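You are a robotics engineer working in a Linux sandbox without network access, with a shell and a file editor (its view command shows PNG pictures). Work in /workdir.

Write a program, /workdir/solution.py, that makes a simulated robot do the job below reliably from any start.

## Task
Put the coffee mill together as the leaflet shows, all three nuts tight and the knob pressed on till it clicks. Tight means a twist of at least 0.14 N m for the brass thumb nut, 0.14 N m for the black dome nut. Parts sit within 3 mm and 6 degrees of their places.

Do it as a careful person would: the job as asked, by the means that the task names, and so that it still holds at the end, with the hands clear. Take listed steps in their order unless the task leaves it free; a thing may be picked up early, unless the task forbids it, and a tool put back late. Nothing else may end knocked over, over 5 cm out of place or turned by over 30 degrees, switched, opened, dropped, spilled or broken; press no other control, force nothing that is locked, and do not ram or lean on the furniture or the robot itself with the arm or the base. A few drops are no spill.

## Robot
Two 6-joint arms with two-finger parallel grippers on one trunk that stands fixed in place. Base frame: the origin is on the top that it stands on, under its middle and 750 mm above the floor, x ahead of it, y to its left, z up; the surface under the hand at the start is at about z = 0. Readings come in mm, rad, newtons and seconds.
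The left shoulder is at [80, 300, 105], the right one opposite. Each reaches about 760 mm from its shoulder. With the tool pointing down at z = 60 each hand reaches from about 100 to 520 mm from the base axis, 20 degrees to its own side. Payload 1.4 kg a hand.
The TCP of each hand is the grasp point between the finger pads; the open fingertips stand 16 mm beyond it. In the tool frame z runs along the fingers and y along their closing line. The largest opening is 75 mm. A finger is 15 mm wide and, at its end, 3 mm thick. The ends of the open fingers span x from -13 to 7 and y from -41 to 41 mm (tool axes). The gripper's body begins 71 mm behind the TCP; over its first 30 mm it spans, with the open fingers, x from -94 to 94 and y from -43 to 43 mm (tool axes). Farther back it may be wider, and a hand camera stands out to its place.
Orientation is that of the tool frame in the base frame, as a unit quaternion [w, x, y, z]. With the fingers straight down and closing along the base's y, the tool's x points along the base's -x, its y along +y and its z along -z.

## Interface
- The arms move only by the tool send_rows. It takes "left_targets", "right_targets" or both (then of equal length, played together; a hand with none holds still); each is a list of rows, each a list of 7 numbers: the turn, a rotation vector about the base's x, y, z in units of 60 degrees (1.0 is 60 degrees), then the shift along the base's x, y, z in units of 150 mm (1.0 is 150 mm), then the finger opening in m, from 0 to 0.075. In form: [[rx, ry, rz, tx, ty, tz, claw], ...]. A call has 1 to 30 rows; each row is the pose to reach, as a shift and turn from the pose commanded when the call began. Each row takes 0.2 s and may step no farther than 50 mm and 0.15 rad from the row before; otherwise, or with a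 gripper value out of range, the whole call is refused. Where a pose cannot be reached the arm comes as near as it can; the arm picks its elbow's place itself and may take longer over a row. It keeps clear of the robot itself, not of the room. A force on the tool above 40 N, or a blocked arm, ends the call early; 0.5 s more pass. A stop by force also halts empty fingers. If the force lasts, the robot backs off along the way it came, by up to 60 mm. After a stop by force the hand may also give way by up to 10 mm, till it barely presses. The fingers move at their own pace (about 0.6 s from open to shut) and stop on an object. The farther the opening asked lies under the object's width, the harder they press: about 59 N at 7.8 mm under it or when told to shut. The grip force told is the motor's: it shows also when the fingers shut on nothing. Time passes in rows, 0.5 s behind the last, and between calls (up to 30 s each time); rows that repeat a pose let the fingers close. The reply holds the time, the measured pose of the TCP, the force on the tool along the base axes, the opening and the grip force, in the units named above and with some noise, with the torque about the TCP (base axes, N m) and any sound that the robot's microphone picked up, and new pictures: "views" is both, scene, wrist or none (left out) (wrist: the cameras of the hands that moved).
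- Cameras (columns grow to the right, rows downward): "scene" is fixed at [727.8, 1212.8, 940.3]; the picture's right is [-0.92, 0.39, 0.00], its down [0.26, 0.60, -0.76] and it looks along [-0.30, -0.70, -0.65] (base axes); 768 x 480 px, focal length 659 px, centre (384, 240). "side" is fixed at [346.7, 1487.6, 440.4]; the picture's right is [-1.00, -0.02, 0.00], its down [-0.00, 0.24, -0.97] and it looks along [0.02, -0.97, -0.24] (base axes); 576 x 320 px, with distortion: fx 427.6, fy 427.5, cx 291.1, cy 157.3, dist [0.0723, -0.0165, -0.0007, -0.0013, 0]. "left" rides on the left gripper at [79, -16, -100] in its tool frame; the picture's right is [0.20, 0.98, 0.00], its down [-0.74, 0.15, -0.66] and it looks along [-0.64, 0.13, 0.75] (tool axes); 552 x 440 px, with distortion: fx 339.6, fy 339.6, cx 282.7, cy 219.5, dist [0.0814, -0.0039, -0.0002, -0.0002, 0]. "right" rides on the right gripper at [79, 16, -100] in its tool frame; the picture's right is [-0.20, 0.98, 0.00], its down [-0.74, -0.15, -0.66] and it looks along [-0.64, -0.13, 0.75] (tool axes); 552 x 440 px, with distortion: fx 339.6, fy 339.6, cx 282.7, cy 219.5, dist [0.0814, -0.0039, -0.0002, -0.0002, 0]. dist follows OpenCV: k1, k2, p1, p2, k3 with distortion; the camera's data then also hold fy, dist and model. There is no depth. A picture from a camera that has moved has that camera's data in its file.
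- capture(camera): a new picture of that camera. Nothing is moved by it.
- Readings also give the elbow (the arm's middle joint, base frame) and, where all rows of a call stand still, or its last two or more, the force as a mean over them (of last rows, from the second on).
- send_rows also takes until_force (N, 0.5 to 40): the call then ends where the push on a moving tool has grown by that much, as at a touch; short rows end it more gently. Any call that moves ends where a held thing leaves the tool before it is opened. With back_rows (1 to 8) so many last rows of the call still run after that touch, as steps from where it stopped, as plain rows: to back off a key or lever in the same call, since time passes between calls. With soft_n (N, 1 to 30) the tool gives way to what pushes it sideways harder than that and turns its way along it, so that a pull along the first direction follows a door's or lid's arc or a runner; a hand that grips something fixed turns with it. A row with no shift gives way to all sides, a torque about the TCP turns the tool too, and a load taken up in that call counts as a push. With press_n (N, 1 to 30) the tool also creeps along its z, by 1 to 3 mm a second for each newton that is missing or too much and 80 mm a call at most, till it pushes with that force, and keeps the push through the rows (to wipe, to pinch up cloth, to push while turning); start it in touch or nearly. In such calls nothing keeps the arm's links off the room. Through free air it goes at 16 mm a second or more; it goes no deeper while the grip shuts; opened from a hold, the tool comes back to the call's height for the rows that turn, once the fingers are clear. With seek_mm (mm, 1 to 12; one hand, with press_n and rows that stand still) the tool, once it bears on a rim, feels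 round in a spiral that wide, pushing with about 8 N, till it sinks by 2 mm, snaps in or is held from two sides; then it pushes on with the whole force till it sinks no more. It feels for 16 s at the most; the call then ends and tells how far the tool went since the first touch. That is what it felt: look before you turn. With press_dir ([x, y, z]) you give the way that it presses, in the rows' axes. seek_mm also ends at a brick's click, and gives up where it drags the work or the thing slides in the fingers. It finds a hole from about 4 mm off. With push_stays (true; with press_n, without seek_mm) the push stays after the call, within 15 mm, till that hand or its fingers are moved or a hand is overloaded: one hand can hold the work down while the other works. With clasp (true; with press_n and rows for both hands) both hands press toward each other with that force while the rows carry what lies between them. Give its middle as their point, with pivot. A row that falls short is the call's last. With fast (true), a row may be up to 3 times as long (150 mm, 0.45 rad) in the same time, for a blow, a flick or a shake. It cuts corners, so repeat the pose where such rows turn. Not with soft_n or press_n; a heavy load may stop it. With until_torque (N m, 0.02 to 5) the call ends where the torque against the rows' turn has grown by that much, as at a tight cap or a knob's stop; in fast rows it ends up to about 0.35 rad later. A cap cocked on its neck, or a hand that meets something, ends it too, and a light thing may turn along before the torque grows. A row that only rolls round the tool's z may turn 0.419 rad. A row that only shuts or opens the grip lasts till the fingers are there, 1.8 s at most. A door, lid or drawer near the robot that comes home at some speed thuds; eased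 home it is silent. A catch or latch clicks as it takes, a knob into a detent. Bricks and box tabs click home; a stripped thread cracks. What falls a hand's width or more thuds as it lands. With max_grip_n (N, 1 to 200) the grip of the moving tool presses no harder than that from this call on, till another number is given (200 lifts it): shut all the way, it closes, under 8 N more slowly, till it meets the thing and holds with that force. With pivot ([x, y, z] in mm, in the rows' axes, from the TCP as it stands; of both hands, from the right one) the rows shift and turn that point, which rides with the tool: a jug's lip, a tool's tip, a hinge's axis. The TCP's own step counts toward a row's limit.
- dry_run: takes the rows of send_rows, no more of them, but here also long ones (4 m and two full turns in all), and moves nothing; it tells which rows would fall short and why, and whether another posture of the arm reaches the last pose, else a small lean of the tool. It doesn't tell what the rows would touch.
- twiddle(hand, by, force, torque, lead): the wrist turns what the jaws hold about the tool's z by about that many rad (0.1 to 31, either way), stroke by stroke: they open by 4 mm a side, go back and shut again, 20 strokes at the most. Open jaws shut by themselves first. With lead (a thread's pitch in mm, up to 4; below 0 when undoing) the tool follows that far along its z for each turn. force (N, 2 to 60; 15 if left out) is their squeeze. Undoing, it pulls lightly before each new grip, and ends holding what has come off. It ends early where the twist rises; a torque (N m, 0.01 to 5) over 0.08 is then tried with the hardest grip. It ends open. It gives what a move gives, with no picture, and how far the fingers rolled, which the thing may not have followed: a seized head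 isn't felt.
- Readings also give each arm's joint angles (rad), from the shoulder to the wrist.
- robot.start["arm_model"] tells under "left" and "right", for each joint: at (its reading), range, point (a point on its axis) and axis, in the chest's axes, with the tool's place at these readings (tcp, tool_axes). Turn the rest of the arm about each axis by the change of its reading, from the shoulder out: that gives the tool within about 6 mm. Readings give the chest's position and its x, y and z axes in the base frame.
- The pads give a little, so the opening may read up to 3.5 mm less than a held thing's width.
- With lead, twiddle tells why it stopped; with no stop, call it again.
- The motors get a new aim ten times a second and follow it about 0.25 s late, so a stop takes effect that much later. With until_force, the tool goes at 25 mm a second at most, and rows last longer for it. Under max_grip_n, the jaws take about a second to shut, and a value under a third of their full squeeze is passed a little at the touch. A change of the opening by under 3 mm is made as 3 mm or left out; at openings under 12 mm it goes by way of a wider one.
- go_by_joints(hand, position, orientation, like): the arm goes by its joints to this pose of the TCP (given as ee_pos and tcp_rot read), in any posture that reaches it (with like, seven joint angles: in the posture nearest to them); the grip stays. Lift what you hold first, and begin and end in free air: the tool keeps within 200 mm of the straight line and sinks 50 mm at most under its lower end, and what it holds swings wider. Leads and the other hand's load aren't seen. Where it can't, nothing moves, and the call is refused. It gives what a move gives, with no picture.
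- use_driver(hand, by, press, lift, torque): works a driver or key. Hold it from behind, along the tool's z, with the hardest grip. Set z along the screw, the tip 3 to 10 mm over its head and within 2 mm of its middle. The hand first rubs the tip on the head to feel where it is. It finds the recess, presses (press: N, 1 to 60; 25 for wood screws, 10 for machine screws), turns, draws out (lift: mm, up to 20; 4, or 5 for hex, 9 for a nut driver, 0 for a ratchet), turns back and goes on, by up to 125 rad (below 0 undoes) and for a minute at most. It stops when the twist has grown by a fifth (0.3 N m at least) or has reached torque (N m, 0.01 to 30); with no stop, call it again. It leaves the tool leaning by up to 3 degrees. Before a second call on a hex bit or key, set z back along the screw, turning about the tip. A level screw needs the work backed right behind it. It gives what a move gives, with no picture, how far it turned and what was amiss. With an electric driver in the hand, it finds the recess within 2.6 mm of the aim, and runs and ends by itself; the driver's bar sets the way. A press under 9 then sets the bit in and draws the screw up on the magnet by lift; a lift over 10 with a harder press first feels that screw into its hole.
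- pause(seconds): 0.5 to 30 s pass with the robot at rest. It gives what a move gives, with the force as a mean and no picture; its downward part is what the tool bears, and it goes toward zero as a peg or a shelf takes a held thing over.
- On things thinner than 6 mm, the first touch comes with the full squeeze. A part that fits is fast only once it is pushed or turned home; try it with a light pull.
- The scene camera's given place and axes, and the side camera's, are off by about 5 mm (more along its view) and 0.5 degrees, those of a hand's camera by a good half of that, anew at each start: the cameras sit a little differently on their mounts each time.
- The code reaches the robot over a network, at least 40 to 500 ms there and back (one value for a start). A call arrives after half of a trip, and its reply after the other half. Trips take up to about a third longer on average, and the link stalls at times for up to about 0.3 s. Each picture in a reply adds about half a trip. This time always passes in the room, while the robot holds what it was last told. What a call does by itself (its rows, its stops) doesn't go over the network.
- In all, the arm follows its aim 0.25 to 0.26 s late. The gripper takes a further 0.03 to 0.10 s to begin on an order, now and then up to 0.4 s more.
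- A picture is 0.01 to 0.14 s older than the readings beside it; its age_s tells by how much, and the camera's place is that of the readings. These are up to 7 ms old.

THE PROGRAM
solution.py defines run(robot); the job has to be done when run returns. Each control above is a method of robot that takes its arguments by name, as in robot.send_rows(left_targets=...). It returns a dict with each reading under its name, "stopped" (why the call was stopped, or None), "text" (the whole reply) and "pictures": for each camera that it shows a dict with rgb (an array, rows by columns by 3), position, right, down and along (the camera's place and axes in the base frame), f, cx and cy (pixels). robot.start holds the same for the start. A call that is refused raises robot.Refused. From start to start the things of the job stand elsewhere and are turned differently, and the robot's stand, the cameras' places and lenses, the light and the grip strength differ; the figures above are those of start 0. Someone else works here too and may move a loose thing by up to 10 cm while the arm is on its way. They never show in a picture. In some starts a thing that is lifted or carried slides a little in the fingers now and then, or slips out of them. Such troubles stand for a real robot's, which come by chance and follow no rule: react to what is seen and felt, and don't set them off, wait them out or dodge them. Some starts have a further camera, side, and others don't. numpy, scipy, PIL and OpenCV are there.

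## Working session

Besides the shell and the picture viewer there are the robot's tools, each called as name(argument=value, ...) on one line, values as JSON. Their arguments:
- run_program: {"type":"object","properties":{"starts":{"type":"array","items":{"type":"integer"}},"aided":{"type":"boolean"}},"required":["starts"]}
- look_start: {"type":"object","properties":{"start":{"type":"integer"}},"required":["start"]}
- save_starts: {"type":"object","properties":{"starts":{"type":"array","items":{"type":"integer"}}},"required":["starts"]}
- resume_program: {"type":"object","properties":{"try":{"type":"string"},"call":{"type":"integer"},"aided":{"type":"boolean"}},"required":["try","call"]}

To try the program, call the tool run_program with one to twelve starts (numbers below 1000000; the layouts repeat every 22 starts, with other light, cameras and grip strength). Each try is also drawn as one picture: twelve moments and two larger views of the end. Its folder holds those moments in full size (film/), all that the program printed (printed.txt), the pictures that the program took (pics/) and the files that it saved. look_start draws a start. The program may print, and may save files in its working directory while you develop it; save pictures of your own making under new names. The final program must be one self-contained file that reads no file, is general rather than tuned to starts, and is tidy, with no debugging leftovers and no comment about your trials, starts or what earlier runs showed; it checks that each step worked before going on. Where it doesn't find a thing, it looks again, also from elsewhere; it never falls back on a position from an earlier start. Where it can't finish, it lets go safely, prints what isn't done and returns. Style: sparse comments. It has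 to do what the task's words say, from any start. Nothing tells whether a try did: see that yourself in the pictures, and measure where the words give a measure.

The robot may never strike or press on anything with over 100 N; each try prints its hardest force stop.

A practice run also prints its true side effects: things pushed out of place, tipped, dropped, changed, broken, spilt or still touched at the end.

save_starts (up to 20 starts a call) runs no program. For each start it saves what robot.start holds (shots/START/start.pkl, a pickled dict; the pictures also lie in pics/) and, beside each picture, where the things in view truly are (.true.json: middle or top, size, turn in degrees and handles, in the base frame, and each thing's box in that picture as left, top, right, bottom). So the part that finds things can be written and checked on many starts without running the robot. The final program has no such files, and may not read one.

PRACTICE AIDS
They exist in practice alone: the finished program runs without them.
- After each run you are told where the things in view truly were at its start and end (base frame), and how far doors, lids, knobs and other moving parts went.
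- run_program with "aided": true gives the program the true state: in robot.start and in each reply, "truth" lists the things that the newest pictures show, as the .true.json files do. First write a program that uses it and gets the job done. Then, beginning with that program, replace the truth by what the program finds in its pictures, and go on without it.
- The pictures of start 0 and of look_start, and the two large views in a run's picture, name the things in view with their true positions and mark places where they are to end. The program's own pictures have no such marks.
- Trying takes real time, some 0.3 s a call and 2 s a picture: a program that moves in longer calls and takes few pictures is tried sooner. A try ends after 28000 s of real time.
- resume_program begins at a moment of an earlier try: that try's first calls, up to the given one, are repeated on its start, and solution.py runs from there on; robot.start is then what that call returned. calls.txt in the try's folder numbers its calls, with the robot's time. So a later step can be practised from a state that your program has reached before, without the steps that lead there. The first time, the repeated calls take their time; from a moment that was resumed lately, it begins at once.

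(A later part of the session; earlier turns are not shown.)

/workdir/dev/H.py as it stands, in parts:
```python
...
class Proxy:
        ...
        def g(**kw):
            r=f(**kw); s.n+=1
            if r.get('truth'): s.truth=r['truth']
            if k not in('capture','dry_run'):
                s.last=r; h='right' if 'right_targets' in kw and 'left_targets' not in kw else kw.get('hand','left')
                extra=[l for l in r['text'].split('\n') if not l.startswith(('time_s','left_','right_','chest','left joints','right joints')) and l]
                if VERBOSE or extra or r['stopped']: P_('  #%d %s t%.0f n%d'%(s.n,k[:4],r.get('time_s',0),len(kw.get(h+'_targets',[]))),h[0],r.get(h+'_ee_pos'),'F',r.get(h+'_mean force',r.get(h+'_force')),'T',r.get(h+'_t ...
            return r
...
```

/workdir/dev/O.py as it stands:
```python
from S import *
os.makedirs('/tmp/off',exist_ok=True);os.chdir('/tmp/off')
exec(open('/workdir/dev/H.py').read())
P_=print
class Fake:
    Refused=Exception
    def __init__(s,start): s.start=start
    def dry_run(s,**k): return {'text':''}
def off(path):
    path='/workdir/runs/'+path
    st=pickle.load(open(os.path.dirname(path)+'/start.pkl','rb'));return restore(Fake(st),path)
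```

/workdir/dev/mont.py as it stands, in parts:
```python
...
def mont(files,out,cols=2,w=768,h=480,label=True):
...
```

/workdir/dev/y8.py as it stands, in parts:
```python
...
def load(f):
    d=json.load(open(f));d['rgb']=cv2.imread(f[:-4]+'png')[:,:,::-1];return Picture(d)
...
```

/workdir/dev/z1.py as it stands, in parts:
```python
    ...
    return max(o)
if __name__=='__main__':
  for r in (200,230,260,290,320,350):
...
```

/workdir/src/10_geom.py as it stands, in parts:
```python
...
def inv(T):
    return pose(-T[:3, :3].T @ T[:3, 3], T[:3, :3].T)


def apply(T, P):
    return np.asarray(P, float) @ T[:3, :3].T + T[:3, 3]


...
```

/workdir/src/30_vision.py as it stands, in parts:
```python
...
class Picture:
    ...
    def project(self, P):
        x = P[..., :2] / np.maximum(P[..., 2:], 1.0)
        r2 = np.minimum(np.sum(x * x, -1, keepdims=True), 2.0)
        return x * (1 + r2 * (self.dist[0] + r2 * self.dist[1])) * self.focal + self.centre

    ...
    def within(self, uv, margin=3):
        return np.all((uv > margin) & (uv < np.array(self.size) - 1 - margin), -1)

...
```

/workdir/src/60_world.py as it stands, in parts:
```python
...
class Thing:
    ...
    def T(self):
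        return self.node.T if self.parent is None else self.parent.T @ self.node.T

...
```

run_program(starts=[110,111,112,113,114,115,116,117,118,119,120,121], aided=true)

```text
start 110: the program ran to its end; ended at 50 s after 33 calls; force stops 0; side effects: none; picture: runs/023_start110/film.png
truly, at the start (base frame, mm): coffee mill body middle [452.0, 196.0, 47.0], turned -42.0 degrees; grounds drawer middle [291.0, 322.0, 21.0], turned -68.0 degrees; ring burr middle [15.0, 135.0, 11.0], turned 83.0 degrees; burr spindle middle [188.0, 161.0, 63.0], turned -154.0 degrees; copper hopper middle [549.0, 561.0, 23.0], turned 9.0 degrees; hopper lid middle [96.0, -66.0, 7.0], turned -33.0 degrees; grind wheel middle [256.0, -2.0, 5.0], turned 45.0 degrees; steel crank middle [309.0, 98.0, 12.0], turned 171.0 degrees; brass thumb nut middle [690.0, 477.0, 8.0], turned -57.0 degrees; brass thumb nut middle [535.0, 265.0, 8.0], turned 50.0 degrees; black dome nut middle [209.0, 67.0, 10.0], turned 104.0 degrees; crank knob middle [470.0, 364.0, 13.0], turned 75.0 degrees; spindle block middle [188.0, 161.0, 7.0], turned -154.0 degrees; leaflet middle [609.0, 32.0, 133.0], turned -130.0 degrees
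truly, at the end (base frame, mm): coffee mill body middle [452.0, 196.0, 47.0], turned -42.0 degrees; grounds drawer middle [291.0, 322.0, 21.0], turned -68.0 degrees; ring burr middle [15.0, 135.0, 11.0], turned 83.0 degrees; burr spindle middle [188.0, 161.0, 63.0], turned -154.0 degrees; copper hopper middle [549.0, 561.0, 23.0], turned 9.0 degrees; hopper lid middle [96.0, -66.0, 7.0], turned -33.0 degrees; grind wheel middle [256.0, -2.0, 5.0], turned 45.0 degrees; steel crank middle [309.0, 98.0, 12.0], turned 171.0 degrees; brass thumb nut middle [690.0, 477.0, 8.0], turned -57.0 degrees; brass thumb nut middle [535.0, 265.0, 8.0], turned 50.0 degrees; black dome nut middle [209.0, 67.0, 10.0], turned 104.0 degrees; crank knob middle [470.0, 364.0, 13.0], turned 75.0 degrees

start 111: the program ran to its end; ended at 49 s after 33 calls; force stops 0; side effects: none; picture: runs/023_start111/film.png
truly, at the start (base frame, mm): coffee mill body middle [243.0, 432.0, 47.0], turned -3.0 degrees; grounds drawer middle [64.0, 498.0, 21.0], turned 1.0 degrees; ring burr middle [326.0, 173.0, 11.0], turned 57.0 degrees; burr spindle middle [168.0, 219.0, 63.0], turned -69.0 degrees; copper hopper middle [34.0, 725.0, 23.0], turned 26.0 degrees; hopper lid middle [203.0, 11.0, 7.0], turned 39.0 degrees; grind wheel middle [253.0, 176.0, 5.0], turned 79.0 degrees; steel crank middle [341.0, 24.0, 12.0], turned -138.0 degrees; brass thumb nut middle [441.0, 448.0, 8.0], turned 102.0 degrees; brass thumb nut middle [210.0, 611.0, 8.0], turned -29.0 degrees; black dome nut middle [151.0, 313.0, 10.0], turned -52.0 degrees; crank knob middle [331.0, 619.0, 13.0], turned 138.0 degrees; ring shelf middle [341.0, -270.0, 6.0], turned -90.0 degrees; wooden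 pillar middle [228.0, -280.0, 60.0], turned -90.0 degrees; wooden pillar middle [228.0, -330.0, 60.0], turned -90.0 degrees; wooden pillar middle [228.0, -380.0, 60.0], turned -90.0 degrees
truly, at the end (base frame, mm): coffee mill body middle [243.0, 432.0, 47.0], turned -3.0 degrees; grounds drawer middle [64.0, 498.0, 21.0], turned 1.0 degrees; ring burr middle [326.0, 173.0, 11.0], turned 57.0 degrees; burr spindle middle [168.0, 219.0, 63.0], turned -69.0 degrees; copper hopper middle [34.0, 725.0, 23.0], turned 26.0 degrees; hopper lid middle [203.0, 11.0, 7.0], turned 39.0 degrees; grind wheel middle [253.0, 176.0, 5.0], turned 79.0 degrees; steel crank middle [341.0, 24.0, 12.0], turned -138.0 degrees; brass thumb nut middle [441.0, 448.0, 8.0], turned 102.0 degrees; brass thumb nut middle [210.0, 611.0, 8.0], turned -29.0 degrees; black dome nut middle [151.0, 313.0, 10.0], turned -52.0 degrees; crank knob middle [331.0, 619.0, 13.0], turned 138.0 degrees; wooden pillar middle [228.0, -380.0, 60.0], turned -90.0 degrees; valve needle middle [202.0, -428.0, 62.0], turned -90.0 degrees; wooden pillar middle [228.0, -330.0, 60.0], turned -90.0 degrees; wooden pillar middle [176.0, -380.0, 60.0], turned -90.0 degrees

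start 112: the program ran to its end; ended at 54 s after 33 calls; force stops 0; side effects: none; picture: runs/023_start112/film.png
truly, at the start (base frame, mm): coffee mill body middle [387.0, 228.0, 47.0], turned -42.0 degrees; grounds drawer middle [258.0, 473.0, 21.0], turned -17.0 degrees; ring burr middle [96.0, 101.0, 11.0], turned -137.0 degrees; burr spindle middle [240.0, 168.0, 63.0], turned -126.0 degrees; copper hopper middle [669.0, 577.0, 23.0], turned 126.0 degrees; hopper lid middle [173.0, -49.0, 7.0], turned 123.0 degrees; grind wheel middle [-3.0, 228.0, 5.0], turned -61.0 degrees; steel crank middle [116.0, 407.0, 12.0], turned 155.0 degrees; brass thumb nut middle [480.0, 448.0, 8.0], turned -71.0 degrees; brass thumb nut middle [701.0, 433.0, 8.0], turned -168.0 degrees; black dome nut middle [313.0, 142.0, 10.0], turned -20.0 degrees; crank knob middle [508.0, 295.0, 13.0], turned 133.0 degrees; leaflet middle [598.0, 88.0, 133.0], turned -128.0 degrees; spindle block middle [240.0, 168.0, 7.0], turned -126.0 degrees
truly, at the end (base frame, mm): coffee mill body middle [387.0, 228.0, 47.0], turned -42.0 degrees; grounds drawer middle [258.0, 473.0, 21.0], turned -17.0 degrees; ring burr middle [96.0, 101.0, 11.0], turned -137.0 degrees; burr spindle middle [240.0, 168.0, 63.0], turned -126.0 degrees; copper hopper middle [669.0, 577.0, 23.0], turned 126.0 degrees; hopper lid middle [173.0, -49.0, 7.0], turned 123.0 degrees; grind wheel middle [-3.0, 228.0, 5.0], turned -61.0 degrees; steel crank middle [116.0, 407.0, 12.0], turned 155.0 degrees; brass thumb nut middle [480.0, 448.0, 8.0], turned -71.0 degrees; brass thumb nut middle [701.0, 433.0, 8.0], turned -168.0 degrees; black dome nut middle [313.0, 142.0, 10.0], turned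 -20.0 degrees; crank knob middle [508.0, 295.0, 13.0], turned 133.0 degrees

start 113: the program ran to its end; ended at 57 s after 33 calls; force stops 0; side effects: none; picture: runs/023_start113/film.png
truly, at the start (base frame, mm): coffee mill body middle [282.0, 364.0, 47.0], turned -11.0 degrees; grounds drawer middle [365.0, 145.0, 21.0], turned 54.0 degrees; ring burr middle [201.0, 138.0, 11.0], turned -145.0 degrees; burr spindle middle [115.0, 86.0, 63.0], turned -163.0 degrees; copper hopper middle [411.0, 560.0, 23.0], turned 111.0 degrees; hopper lid middle [-94.0, 75.0, 7.0], turned 134.0 degrees; grind wheel middle [311.0, 24.0, 5.0], turned -104.0 degrees; steel crank middle [242.0, -61.0, 12.0], turned -135.0 degrees; brass thumb nut middle [454.0, 394.0, 8.0], turned 147.0 degrees; brass thumb nut middle [226.0, 228.0, 8.0], turned -44.0 degrees; black dome nut middle [37.0, 132.0, 10.0], turned 118.0 degrees; crank knob middle [593.0, 490.0, 13.0], turned -92.0 degrees; leaflet middle [458.0, -35.0, 133.0], turned -136.0 degrees; spindle block middle [115.0, 86.0, 7.0], turned -163.0 degrees
truly, at the end (base frame, mm): coffee mill body middle [282.0, 364.0, 47.0], turned -11.0 degrees; grounds drawer middle [365.0, 145.0, 21.0], turned 54.0 degrees; ring burr middle [201.0, 138.0, 11.0], turned -145.0 degrees; burr spindle middle [115.0, 86.0, 63.0], turned -163.0 degrees; copper hopper middle [411.0, 560.0, 23.0], turned 111.0 degrees; hopper lid middle [-94.0, 75.0, 7.0], turned 134.0 degrees; grind wheel middle [311.0, 24.0, 5.0], turned -104.0 degrees; steel crank middle [242.0, -61.0, 12.0], turned -135.0 degrees; brass thumb nut middle [454.0, 394.0, 8.0], turned 147.0 degrees; brass thumb nut middle [226.0, 228.0, 8.0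], turned -44.0 degrees; black dome nut middle [37.0, 132.0, 10.0], turned 118.0 degrees; crank knob middle [593.0, 490.0, 13.0], turned -92.0 degrees

start 114: the program ran to its end; ended at 57 s after 33 calls; force stops 0; side effects: none; picture: runs/023_start114/film.png
truly, at the start (base frame, mm): coffee mill body middle [224.0, 349.0, 47.0], turned -79.0 degrees; grounds drawer middle [164.0, 546.0, 21.0], turned 91.0 degrees; ring burr middle [-6.0, 101.0, 11.0], turned -131.0 degrees; burr spindle middle [144.0, 178.0, 63.0], turned -94.0 degrees; copper hopper middle [241.0, 719.0, 23.0], turned 14.0 degrees; hopper lid middle [362.0, 5.0, 7.0], turned -62.0 degrees; grind wheel middle [384.0, 114.0, 5.0], turned 79.0 degrees; steel crank middle [237.0, 106.0, 12.0], turned -178.0 degrees; brass thumb nut middle [360.0, 541.0, 8.0], turned -50.0 degrees; brass thumb nut middle [439.0, 595.0, 8.0], turned -44.0 degrees; black dome nut middle [359.0, 242.0, 10.0], turned 169.0 degrees; crank knob middle [474.0, 520.0, 13.0], turned 11.0 degrees; ring shelf middle [341.0, -320.0, 6.0], turned -90.0 degrees; leaflet middle [549.0, 258.0, 133.0], turned -95.0 degrees; wooden pillar middle [228.0, -330.0, 60.0], turned -90.0 degrees; wooden pillar middle [228.0, -380.0, 60.0], turned -90.0 degrees
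truly, at the end (base frame, mm): coffee mill body middle [224.0, 349.0, 47.0], turned -79.0 degrees; grounds drawer middle [164.0, 546.0, 21.0], turned 91.0 degrees; ring burr middle [-6.0, 101.0, 11.0], turned -131.0 degrees; burr spindle middle [144.0, 178.0, 63.0], turned -94.0 degrees; copper hopper middle [241.0, 719.0, 23.0], turned 14.0 degrees; hopper lid middle [362.0, 5.0, 7.0], turned -62.0 degrees; grind wheel middle [384.0, 114.0, 5.0], turned 79.0 degrees; steel crank middle [237.0, 106.0, 12.0], turned -178.0 degrees; brass thumb nut middle [360.0, 541.0, 8.0], turned -50.0 degrees; brass thumb nut middle [439.0, 595.0, 8.0], turned -44.0 degrees; black dome nut middle [359.0, 242.0, 10.0], turned 169.0 degrees; crank knob middle [474.0, 520.0, 13.0], turned 11.0 degrees; wooden pillar middle [228.0, -430.0, 60.0], turned -90.0 degrees; wooden pillar middle [228.0, -380.0, 60.0], turned -90.0 degrees; valve needle middle [202.0, -478.0, 62.0], turned -90.0 degrees; wooden pillar middle [176.0, -430.0, 60.0], turned -90.0 degrees

start 115: the program ran to its end; ended at 60 s after 33 calls; force stops 0; side effects: none; picture: runs/023_start115/film.png
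truly, at the start (base frame, mm): coffee mill body middle [393.0, 152.0, 47.0], turned -143.0 degrees; grounds drawer middle [319.0, 458.0, 21.0], turned 116.0 degrees; ring burr middle [102.0, -103.0, 11.0], turned -5.0 degrees; burr spindle middle [218.0, 76.0, 63.0], turned -130.0 degrees; copper hopper middle [224.0, 269.0, 23.0], turned 130.0 degrees; hopper lid middle [293.0, -22.0, 7.0], turned -5.0 degrees; grind wheel middle [182.0, -76.0, 5.0], turned 122.0 degrees; steel crank middle [101.0, 142.0, 12.0], turned 3.0 degrees; brass thumb nut middle [499.0, 273.0, 8.0], turned -97.0 degrees; brass thumb nut middle [596.0, 464.0, 8.0], turned -30.0 degrees; black dome nut middle [-35.0, -71.0, 10.0], turned -3.0 degrees; crank knob middle [618.0, 370.0, 13.0], turned 105.0 degrees; spindle block middle [218.0, 76.0, 7.0], turned -130.0 degrees; leaflet middle [550.0, -15.0, 133.0], turned -134.0 degrees; ring shelf middle [-92.0, -361.0, 6.0], turned -135.0 degrees
truly, at the end (base frame, mm): coffee mill body middle [393.0, 152.0, 47.0], turned -143.0 degrees; grounds drawer middle [319.0, 458.0, 21.0], turned 116.0 degrees; ring burr middle [102.0, -103.0, 11.0], turned -5.0 degrees; burr spindle middle [218.0, 76.0, 63.0], turned -130.0 degrees; copper hopper middle [224.0, 269.0, 23.0], turned 130.0 degrees; hopper lid middle [293.0, -22.0, 7.0], turned -5.0 degrees; grind wheel middle [182.0, -76.0, 5.0], turned 122.0 degrees; steel crank middle [101.0, 142.0, 12.0], turned 3.0 degrees; brass thumb nut middle [499.0, 273.0, 8.0], turned -97.0 degrees; brass thumb nut middle [596.0, 464.0, 8.0], turned -30.0 degrees; black dome nut middle [-35.0, -71.0, 10.0], turned -3.0 degrees; crank knob middle [618.0, 370.0, 13.0], turned 105.0 degrees

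start 116: the program ran to its end; ended at 58 s after 33 calls; force stops 0; side effects: none; picture: runs/023_start116/film.png
truly, at the start (base frame, mm): coffee mill body middle [130.0, 463.0, 47.0], turned 163.0 degrees; grounds drawer middle [326.0, 480.0, 21.0], turned 71.0 degrees; ring burr middle [292.0, 323.0, 11.0], turned 72.0 degrees; burr spindle middle [192.0, 116.0, 63.0], turned -67.0 degrees; copper hopper middle [257.0, 734.0, 23.0], turned 16.0 degrees; hopper lid middle [325.0, 229.0, 7.0], turned -89.0 degrees; grind wheel middle [383.0, -94.0, 5.0], turned 22.0 degrees; steel crank middle [179.0, 236.0, 12.0], turned -47.0 degrees; brass thumb nut middle [49.0, 641.0, 8.0], turned -70.0 degrees; brass thumb nut middle [506.0, 647.0, 8.0], turned 123.0 degrees; black dome nut middle [130.0, -11.0, 10.0], turned -80.0 degrees; crank knob middle [416.0, 610.0, 13.0], turned 178.0 degrees; ring shelf middle [341.0, -370.0, 6.0], turned -90.0 degrees; leaflet middle [527.0, 165.0, 133.0], turned -89.0 degrees; wooden pillar middle [228.0, -380.0, 60.0], turned -90.0 degrees; wooden pillar middle [228.0, -430.0, 60.0], turned -90.0 degrees
truly, at the end (base frame, mm): coffee mill body middle [130.0, 463.0, 47.0], turned 163.0 degrees; grounds drawer middle [326.0, 480.0, 21.0], turned 71.0 degrees; ring burr middle [292.0, 323.0, 11.0], turned 72.0 degrees; burr spindle middle [192.0, 116.0, 63.0], turned -67.0 degrees; copper hopper middle [257.0, 734.0, 23.0], turned 16.0 degrees; hopper lid middle [325.0, 229.0, 7.0], turned -89.0 degrees; grind wheel middle [383.0, -94.0, 5.0], turned 22.0 degrees; steel crank middle [179.0, 236.0, 12.0], turned -47.0 degrees; brass thumb nut middle [49.0, 641.0, 8.0], turned -70.0 degrees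; brass thumb nut middle [506.0, 647.0, 8.0], turned 123.0 degrees; black dome nut middle [130.0, -11.0, 10.0], turned -80.0 degrees; crank knob middle [416.0, 610.0, 13.0], turned 178.0 degrees; wooden pillar middle [228.0, -430.0, 60.0], turned -90.0 degrees; wooden pillar middle [228.0, -480.0, 60.0], turned -90.0 degrees; wooden pillar middle [228.0, -380.0, 60.0], turned -90.0 degrees; wooden pillar middle [176.0, -430.0, 60.0], turned -90.0 degrees

start 117: the program ran to its end; ended at 60 s after 33 calls; force stops 0; side effects: none; picture: runs/023_start117/film.png
truly, at the start (base frame, mm): coffee mill body middle [295.0, 343.0, 47.0], turned 75.0 degrees; grounds drawer middle [126.0, 547.0, 21.0], turned -57.0 degrees; ring burr middle [307.0, 132.0, 11.0], turned -87.0 degrees; burr spindle middle [130.0, 155.0, 63.0], turned -102.0 degrees; copper hopper middle [95.0, 775.0, 23.0], turned 45.0 degrees; hopper lid middle [198.0, -95.0, 7.0], turned -35.0 degrees; grind wheel middle [168.0, 31.0, 5.0], turned 66.0 degrees; steel crank middle [369.0, 10.0, 12.0], turned -161.0 degrees; brass thumb nut middle [343.0, 512.0, 8.0], turned -96.0 degrees; brass thumb nut middle [297.0, 560.0, 8.0], turned -168.0 degrees; black dome nut middle [242.0, 138.0, 10.0], turned 58.0 degrees; crank knob middle [303.0, 789.0, 13.0], turned 74.0 degrees; leaflet middle [523.0, 281.0, 133.0], turned -94.0 degrees; ring shelf middle [341.0, -370.0, 6.0], turned -90.0 degrees; wooden pillar middle [228.0, -380.0, 60.0], turned -90.0 degrees; wooden pillar middle [228.0, -430.0, 60.0], turned -90.0 degrees
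truly, at the end (base frame, mm): coffee mill body middle [295.0, 343.0, 47.0], turned 75.0 degrees; grounds drawer middle [126.0, 547.0, 21.0], turned -57.0 degrees; ring burr middle [307.0, 132.0, 11.0], turned -87.0 degrees; burr spindle middle [130.0, 155.0, 63.0], turned -102.0 degrees; copper hopper middle [95.0, 775.0, 23.0], turned 45.0 degrees; hopper lid middle [198.0, -95.0, 7.0], turned -35.0 degrees; grind wheel middle [168.0, 31.0, 5.0], turned 66.0 degrees; steel crank middle [369.0, 10.0, 12.0], turned -161.0 degrees; brass thumb nut middle [343.0, 512.0, 8.0], turned -96.0 degrees; brass thumb nut middle [297.0, 560.0, 8.0], turned -168.0 degrees; black dome nut middle [242.0, 138.0, 10.0], turned 58.0 degrees; crank knob middle [303.0, 789.0, 13.0], turned 74.0 degrees; wooden pillar middle [228.0, -430.0, 60.0], turned -90.0 degrees; wooden pillar middle [228.0, -480.0, 60.0], turned -90.0 degrees; wooden pillar middle [228.0, -380.0, 60.0], turned -90.0 degrees; wooden pillar middle [176.0, -380.0, 60.0], turned -90.0 degrees

start 118: the program ran to its end; ended at 49 s after 33 calls; force stops 0; side effects: none; picture: runs/023_start118/film.png
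truly, at the start (base frame, mm): coffee mill body middle [216.0, 375.0, 47.0], turned 149.0 degrees; grounds drawer middle [398.0, 208.0, 21.0], turned -157.0 degrees; ring burr middle [70.0, 98.0, 11.0], turned 117.0 degrees; burr spindle middle [152.0, 168.0, 63.0], turned -129.0 degrees; copper hopper middle [535.0, 612.0, 23.0], turned 119.0 degrees; hopper lid middle [16.0, -121.0, 7.0], turned -40.0 degrees; grind wheel middle [101.0, 24.0, 5.0], turned -16.0 degrees; steel crank middle [264.0, -48.0, 12.0], turned 177.0 degrees; brass thumb nut middle [701.0, 292.0, 8.0], turned 179.0 degrees; brass thumb nut middle [554.0, 421.0, 8.0], turned 96.0 degrees; black dome nut middle [148.0, -16.0, 10.0], turned -89.0 degrees; crank knob middle [448.0, 416.0, 13.0], turned -93.0 degrees; spindle block middle [152.0, 168.0, 7.0], turned -129.0 degrees; leaflet middle [530.0, -30.0, 133.0], turned -131.0 degrees; ring shelf middle [-92.0, -361.0, 6.0], turned -135.0 degrees
truly, at the end (base frame, mm): coffee mill body middle [216.0, 375.0, 47.0], turned 149.0 degrees; grounds drawer middle [398.0, 208.0, 21.0], turned -157.0 degrees; ring burr middle [70.0, 98.0, 11.0], turned 117.0 degrees; burr spindle middle [152.0, 168.0, 63.0], turned -129.0 degrees; copper hopper middle [535.0, 612.0, 23.0], turned 119.0 degrees; hopper lid middle [16.0, -121.0, 7.0], turned -40.0 degrees; grind wheel middle [101.0, 24.0, 5.0], turned -16.0 degrees; steel crank middle [264.0, -48.0, 12.0], turned 177.0 degrees; brass thumb nut middle [701.0, 292.0, 8.0], turned 179.0 degrees; brass thumb nut middle [554.0, 421.0, 8.0], turned 96.0 degrees; black dome nut middle [148.0, -16.0, 10.0], turned -89.0 degrees; crank knob middle [448.0, 416.0, 13.0], turned -93.0 degrees

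start 119: the program ran to its end; ended at 47 s after 33 calls; force stops 0; side effects: none; picture: runs/023_start119/film.png
truly, at the start (base frame, mm): coffee mill body middle [290.0, 23.0, 47.0], turned 57.0 degrees; grounds drawer middle [405.0, 376.0, 21.0], turned -166.0 degrees; ring burr middle [230.0, 186.0, 11.0], turned -118.0 degrees; burr spindle middle [165.0, 109.0, 63.0], turned -138.0 degrees; copper hopper middle [520.0, 554.0, 23.0], turned 97.0 degrees; hopper lid middle [123.0, -113.0, 7.0], turned -47.0 degrees; grind wheel middle [378.0, 223.0, 5.0], turned 121.0 degrees; steel crank middle [88.0, 153.0, 12.0], turned -128.0 degrees; brass thumb nut middle [775.0, 386.0, 8.0], turned -32.0 degrees; brass thumb nut middle [606.0, 255.0, 8.0], turned 168.0 degrees; black dome nut middle [103.0, 7.0, 10.0], turned -29.0 degrees; crank knob middle [580.0, 354.0, 13.0], turned -41.0 degrees; spindle block middle [165.0, 109.0, 7.0], turned -138.0 degrees; leaflet middle [554.0, -21.0, 133.0], turned -131.0 degrees; ring shelf middle [-92.0, -361.0, 6.0], turned -135.0 degrees
truly, at the end (base frame, mm): coffee mill body middle [290.0, 23.0, 47.0], turned 57.0 degrees; grounds drawer middle [405.0, 376.0, 21.0], turned -166.0 degrees; ring burr middle [230.0, 186.0, 11.0], turned -118.0 degrees; burr spindle middle [165.0, 109.0, 63.0], turned -138.0 degrees; copper hopper middle [520.0, 554.0, 23.0], turned 97.0 degrees; hopper lid middle [123.0, -113.0, 7.0], turned -47.0 degrees; grind wheel middle [378.0, 223.0, 5.0], turned 121.0 degrees; steel crank middle [88.0, 153.0, 12.0], turned -128.0 degrees; brass thumb nut middle [775.0, 386.0, 8.0], turned -32.0 degrees; brass thumb nut middle [606.0, 255.0, 8.0], turned 168.0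 degrees; black dome nut middle [103.0, 7.0, 10.0], turned -29.0 degrees; crank knob middle [580.0, 354.0, 13.0], turned -41.0 degrees

start 120: the program ran to its end; ended at 54 s after 33 calls; force stops 0; side effects: none; picture: runs/023_start120/film.png
truly, at the start (base frame, mm): coffee mill body middle [387.0, 111.0, 47.0], turned -130.0 degrees; grounds drawer middle [319.0, 387.0, 21.0], turned -17.0 degrees; ring burr middle [285.0, 17.0, 11.0], turned 50.0 degrees; burr spindle middle [151.0, 80.0, 63.0], turned -120.0 degrees; copper hopper middle [485.0, 572.0, 23.0], turned -174.0 degrees; hopper lid middle [112.0, -145.0, 7.0], turned 75.0 degrees; grind wheel middle [92.0, -5.0, 5.0], turned 137.0 degrees; steel crank middle [280.0, 209.0, 12.0], turned -131.0 degrees; brass thumb nut middle [511.0, 424.0, 8.0], turned 83.0 degrees; brass thumb nut middle [708.0, 454.0, 8.0], turned 92.0 degrees; black dome nut middle [-77.0, -48.0, 10.0], turned 24.0 degrees; crank knob middle [511.0, 248.0, 13.0], turned 113.0 degrees; spindle block middle [151.0, 80.0, 7.0], turned -120.0 degrees; leaflet middle [558.0, -34.0, 133.0], turned -132.0 degrees; ring shelf middle [-92.0, -361.0, 6.0], turned -135.0 degrees; ring shelf middle [-104.0, -200.0, 6.0], turned -135.0 degrees
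truly, at the end (base frame, mm): coffee mill body middle [387.0, 111.0, 47.0], turned -130.0 degrees; grounds drawer middle [319.0, 387.0, 21.0], turned -17.0 degrees; ring burr middle [285.0, 17.0, 11.0], turned 50.0 degrees; burr spindle middle [151.0, 80.0, 63.0], turned -120.0 degrees; copper hopper middle [485.0, 572.0, 23.0], turned -174.0 degrees; hopper lid middle [112.0, -145.0, 7.0], turned 75.0 degrees; grind wheel middle [92.0, -5.0, 5.0], turned 137.0 degrees; steel crank middle [280.0, 209.0, 12.0], turned -131.0 degrees; brass thumb nut middle [511.0, 424.0, 8.0], turned 83.0 degrees; brass thumb nut middle [708.0, 454.0, 8.0], turned 92.0 degrees; black dome nut middle [-77.0, -48.0, 10.0], turned 24.0 degrees; crank knob middle [511.0, 248.0, 13.0], turned 113.0 degrees

start 121: the program ran to its end; ended at 53 s after 33 calls; force stops 0; side effects: none; picture: runs/023_start121/film.png
truly, at the start (base frame, mm): coffee mill body middle [225.0, 406.0, 47.0], turned 158.0 degrees; grounds drawer middle [280.0, 586.0, 21.0], turned 89.0 degrees; ring burr middle [304.0, 54.0, 11.0], turned 105.0 degrees; burr spindle middle [263.0, 193.0, 63.0], turned -121.0 degrees; copper hopper middle [68.0, 748.0, 23.0], turned 117.0 degrees; hopper lid middle [162.0, 23.0, 7.0], turned 65.0 degrees; grind wheel middle [80.0, 472.0, 5.0], turned -178.0 degrees; steel crank middle [370.0, 376.0, 12.0], turned -106.0 degrees; brass thumb nut middle [260.0, 717.0, 8.0], turned 145.0 degrees; brass thumb nut middle [405.0, 570.0, 8.0], turned 129.0 degrees; black dome nut middle [411.0, 129.0, 10.0], turned -140.0 degrees; crank knob middle [334.0, 792.0, 13.0], turned -171.0 degrees; ring shelf middle [341.0, -270.0, 6.0], turned -90.0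 degrees; leaflet middle [561.0, 344.0, 133.0], turned -92.0 degrees; wooden pillar middle [228.0, -280.0, 60.0], turned -90.0 degrees; wooden pillar middle [228.0, -330.0, 60.0], turned -90.0 degrees
truly, at the end (base frame, mm): coffee mill body middle [225.0, 406.0, 47.0], turned 158.0 degrees; grounds drawer middle [280.0, 586.0, 21.0], turned 89.0 degrees; ring burr middle [304.0, 54.0, 11.0], turned 105.0 degrees; burr spindle middle [263.0, 193.0, 63.0], turned -121.0 degrees; copper hopper middle [68.0, 748.0, 23.0], turned 117.0 degrees; hopper lid middle [162.0, 23.0, 7.0], turned 65.0 degrees; grind wheel middle [80.0, 472.0, 5.0], turned -178.0 degrees; steel crank middle [370.0, 376.0, 12.0], turned -106.0 degrees; brass thumb nut middle [260.0, 717.0, 8.0], turned 145.0 degrees; brass thumb nut middle [405.0, 570.0, 8.0], turned 129.0 degrees; black dome nut middle [411.0, 129.0, 10.0], turned -140.0 degrees; crank knob middle [334.0, 792.0, 13.0], turned -171.0 degrees; wooden pillar middle [176.0, -380.0, 60.0], turned -90.0 degrees; wooden pillar middle [176.0, -330.0, 60.0], turned -90.0 degrees; wooden pillar middle [228.0, -280.0, 60.0], turned -90.0 degrees; wooden pillar middle [176.0, -280.0, 60.0], turned -90.0 degrees
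```

```bash
cd /workdir; cat runs/023_*/log.txt | cut -c1-150 | head -20; python - <<'E'
import pickle,sys,cv2,numpy as np;sys.path.insert(0,'dev');from mont import mont
S=pickle.load(open('runs/023_start110/survey.pkl','rb'));ims=[s[3]['rgb'][:,:,::-1] for s in S if s[0]!='scene'][:10:2]+[S[-1][3]['rgb'][:,:,::-1]]
for k in (113,115,116,118,119,121): S=pickle.load(open('runs/023_start%d/survey.pkl'%k,'rb'));ims.append(S[(0,1,7)[k%3]][3]['rgb'][:,:,::-1])
mont(ims,'view/a.png',4,460,367)
E
```

```text
no easel
```

View /workdir/view/a.png

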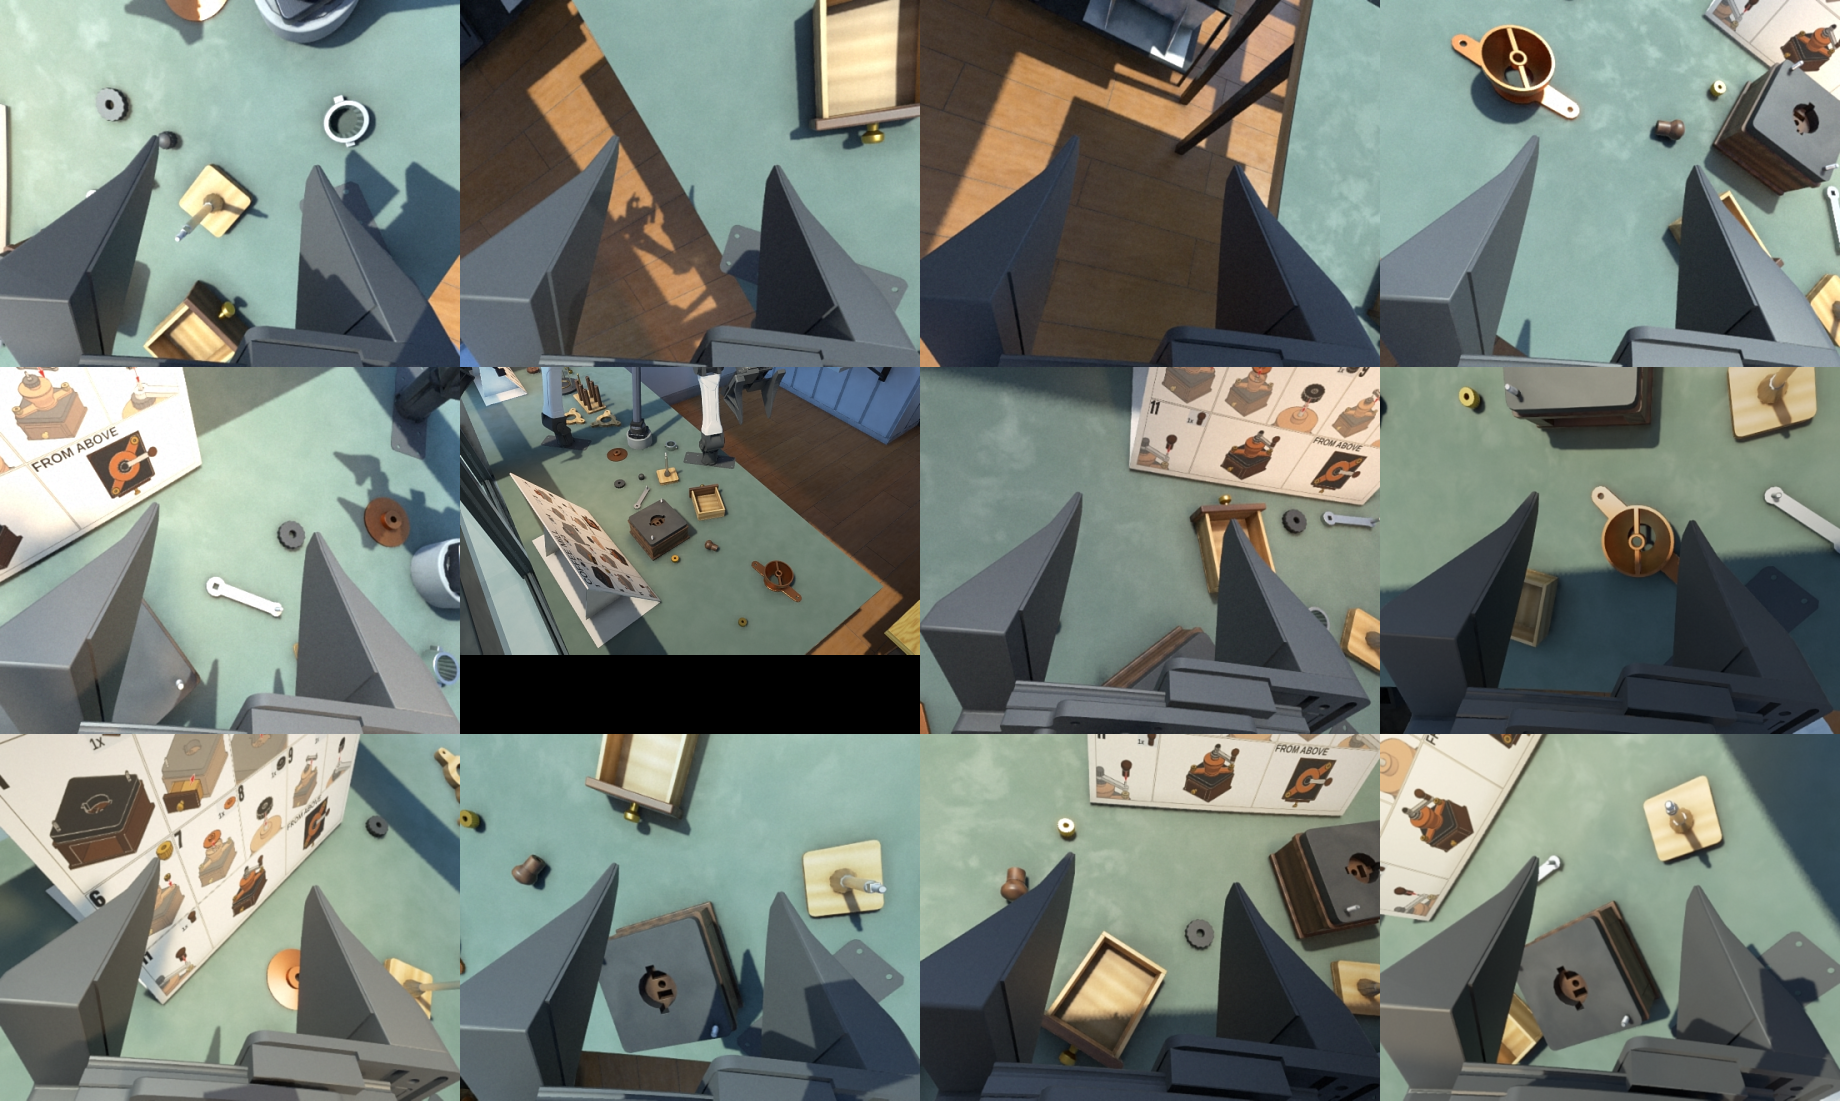

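```bash
cd /workdir && cat > dev/d1.py <<'E'
from O import *
def survey(k): return pickle.load(open('/workdir/runs/023_start%d/survey.pkl'%k,'rb'))
GX,GY=np.meshgrid(np.arange(120,560,12),np.arange(-100,620,12));ZONE=np.c_[GX.ravel(),GY.ravel(),0*GX.ravel()]
def hues(pic):
    t=cv2.GaussianBlur(pic.tone,(0,0),1.0);return t[...,1]-(t[...,0]+t[...,2])/2,t[...,0]-t[...,2],t.mean(2)
if __name__=='__main__':
    ims=[]
    for k in range(110,122):
        p=Picture(survey(k)[-1][3]);g,wm,l=hues(p);uv=p.project(apply(inv(p.given),ZONE));uv=uv[p.within(uv)].astype(int);s=np.c_[g[uv[:,1],uv[:,0]],wm[uv[:,1],uv[:,0]],l[uv[:,1],uv[:,0]]]
        g0=np.median(s[:,0]);t=s[abs(s[:,0]-g0)<.05];print(k,np.percentile(t,(2,50,98),axis=0).T.ravel())
        fg=np.clip(np.maximum(abs(g-g0)/.1,(wm-np.percentile(t[:,1],85))/.3),0,1)
        if k in (111,112,114,115,117,121): ims+=[p.rgb[:,:,::-1],np.repeat((fg*255).astype('uint8')[...,None],3,2)]
    mont(ims,'/workdir/view/a.png',4,480,300)
E
cd dev; python d1.py
```

```text
110 [ 0.07  0.11  0.11 -0.04  0.01  0.57  4.64  4.99  5.14]
111 [ 0.06  0.1   0.11 -0.33  0.04  0.24  4.32  5.35  5.41]
112 [ 0.03  0.1   0.12 -0.33 -0.12  0.49  4.07  5.05  5.49]
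113 [ 0.04  0.09  0.09 -0.29 -0.17  0.43  4.42  5.04  5.25]
114 [ 0.07  0.12  0.13 -0.3   0.11  0.53  4.29  5.22  5.33]
115 [ 0.01  0.05  0.1  -0.43  0.03  0.65  3.9   4.56  5.49]
116 [ 0.02  0.1   0.11 -0.16  0.01  0.74  4.34  5.23  5.42]
117 [ 0.03  0.08  0.1  -0.06 -0.01  0.31  4.63  5.31  5.44]
118 [ 0.07  0.11  0.12 -0.06 -0.01  0.48  4.99  5.27  5.43]
119 [ 0.02  0.08  0.11 -0.29  0.02  0.51  4.25  5.03  5.38]
120 [0.05 0.1  0.11 0.03 0.07 0.65 4.65 5.14 5.31]
121 [ 0.03  0.09  0.12 -0.28 -0.03  0.39  4.12  5.22  5.54]
```

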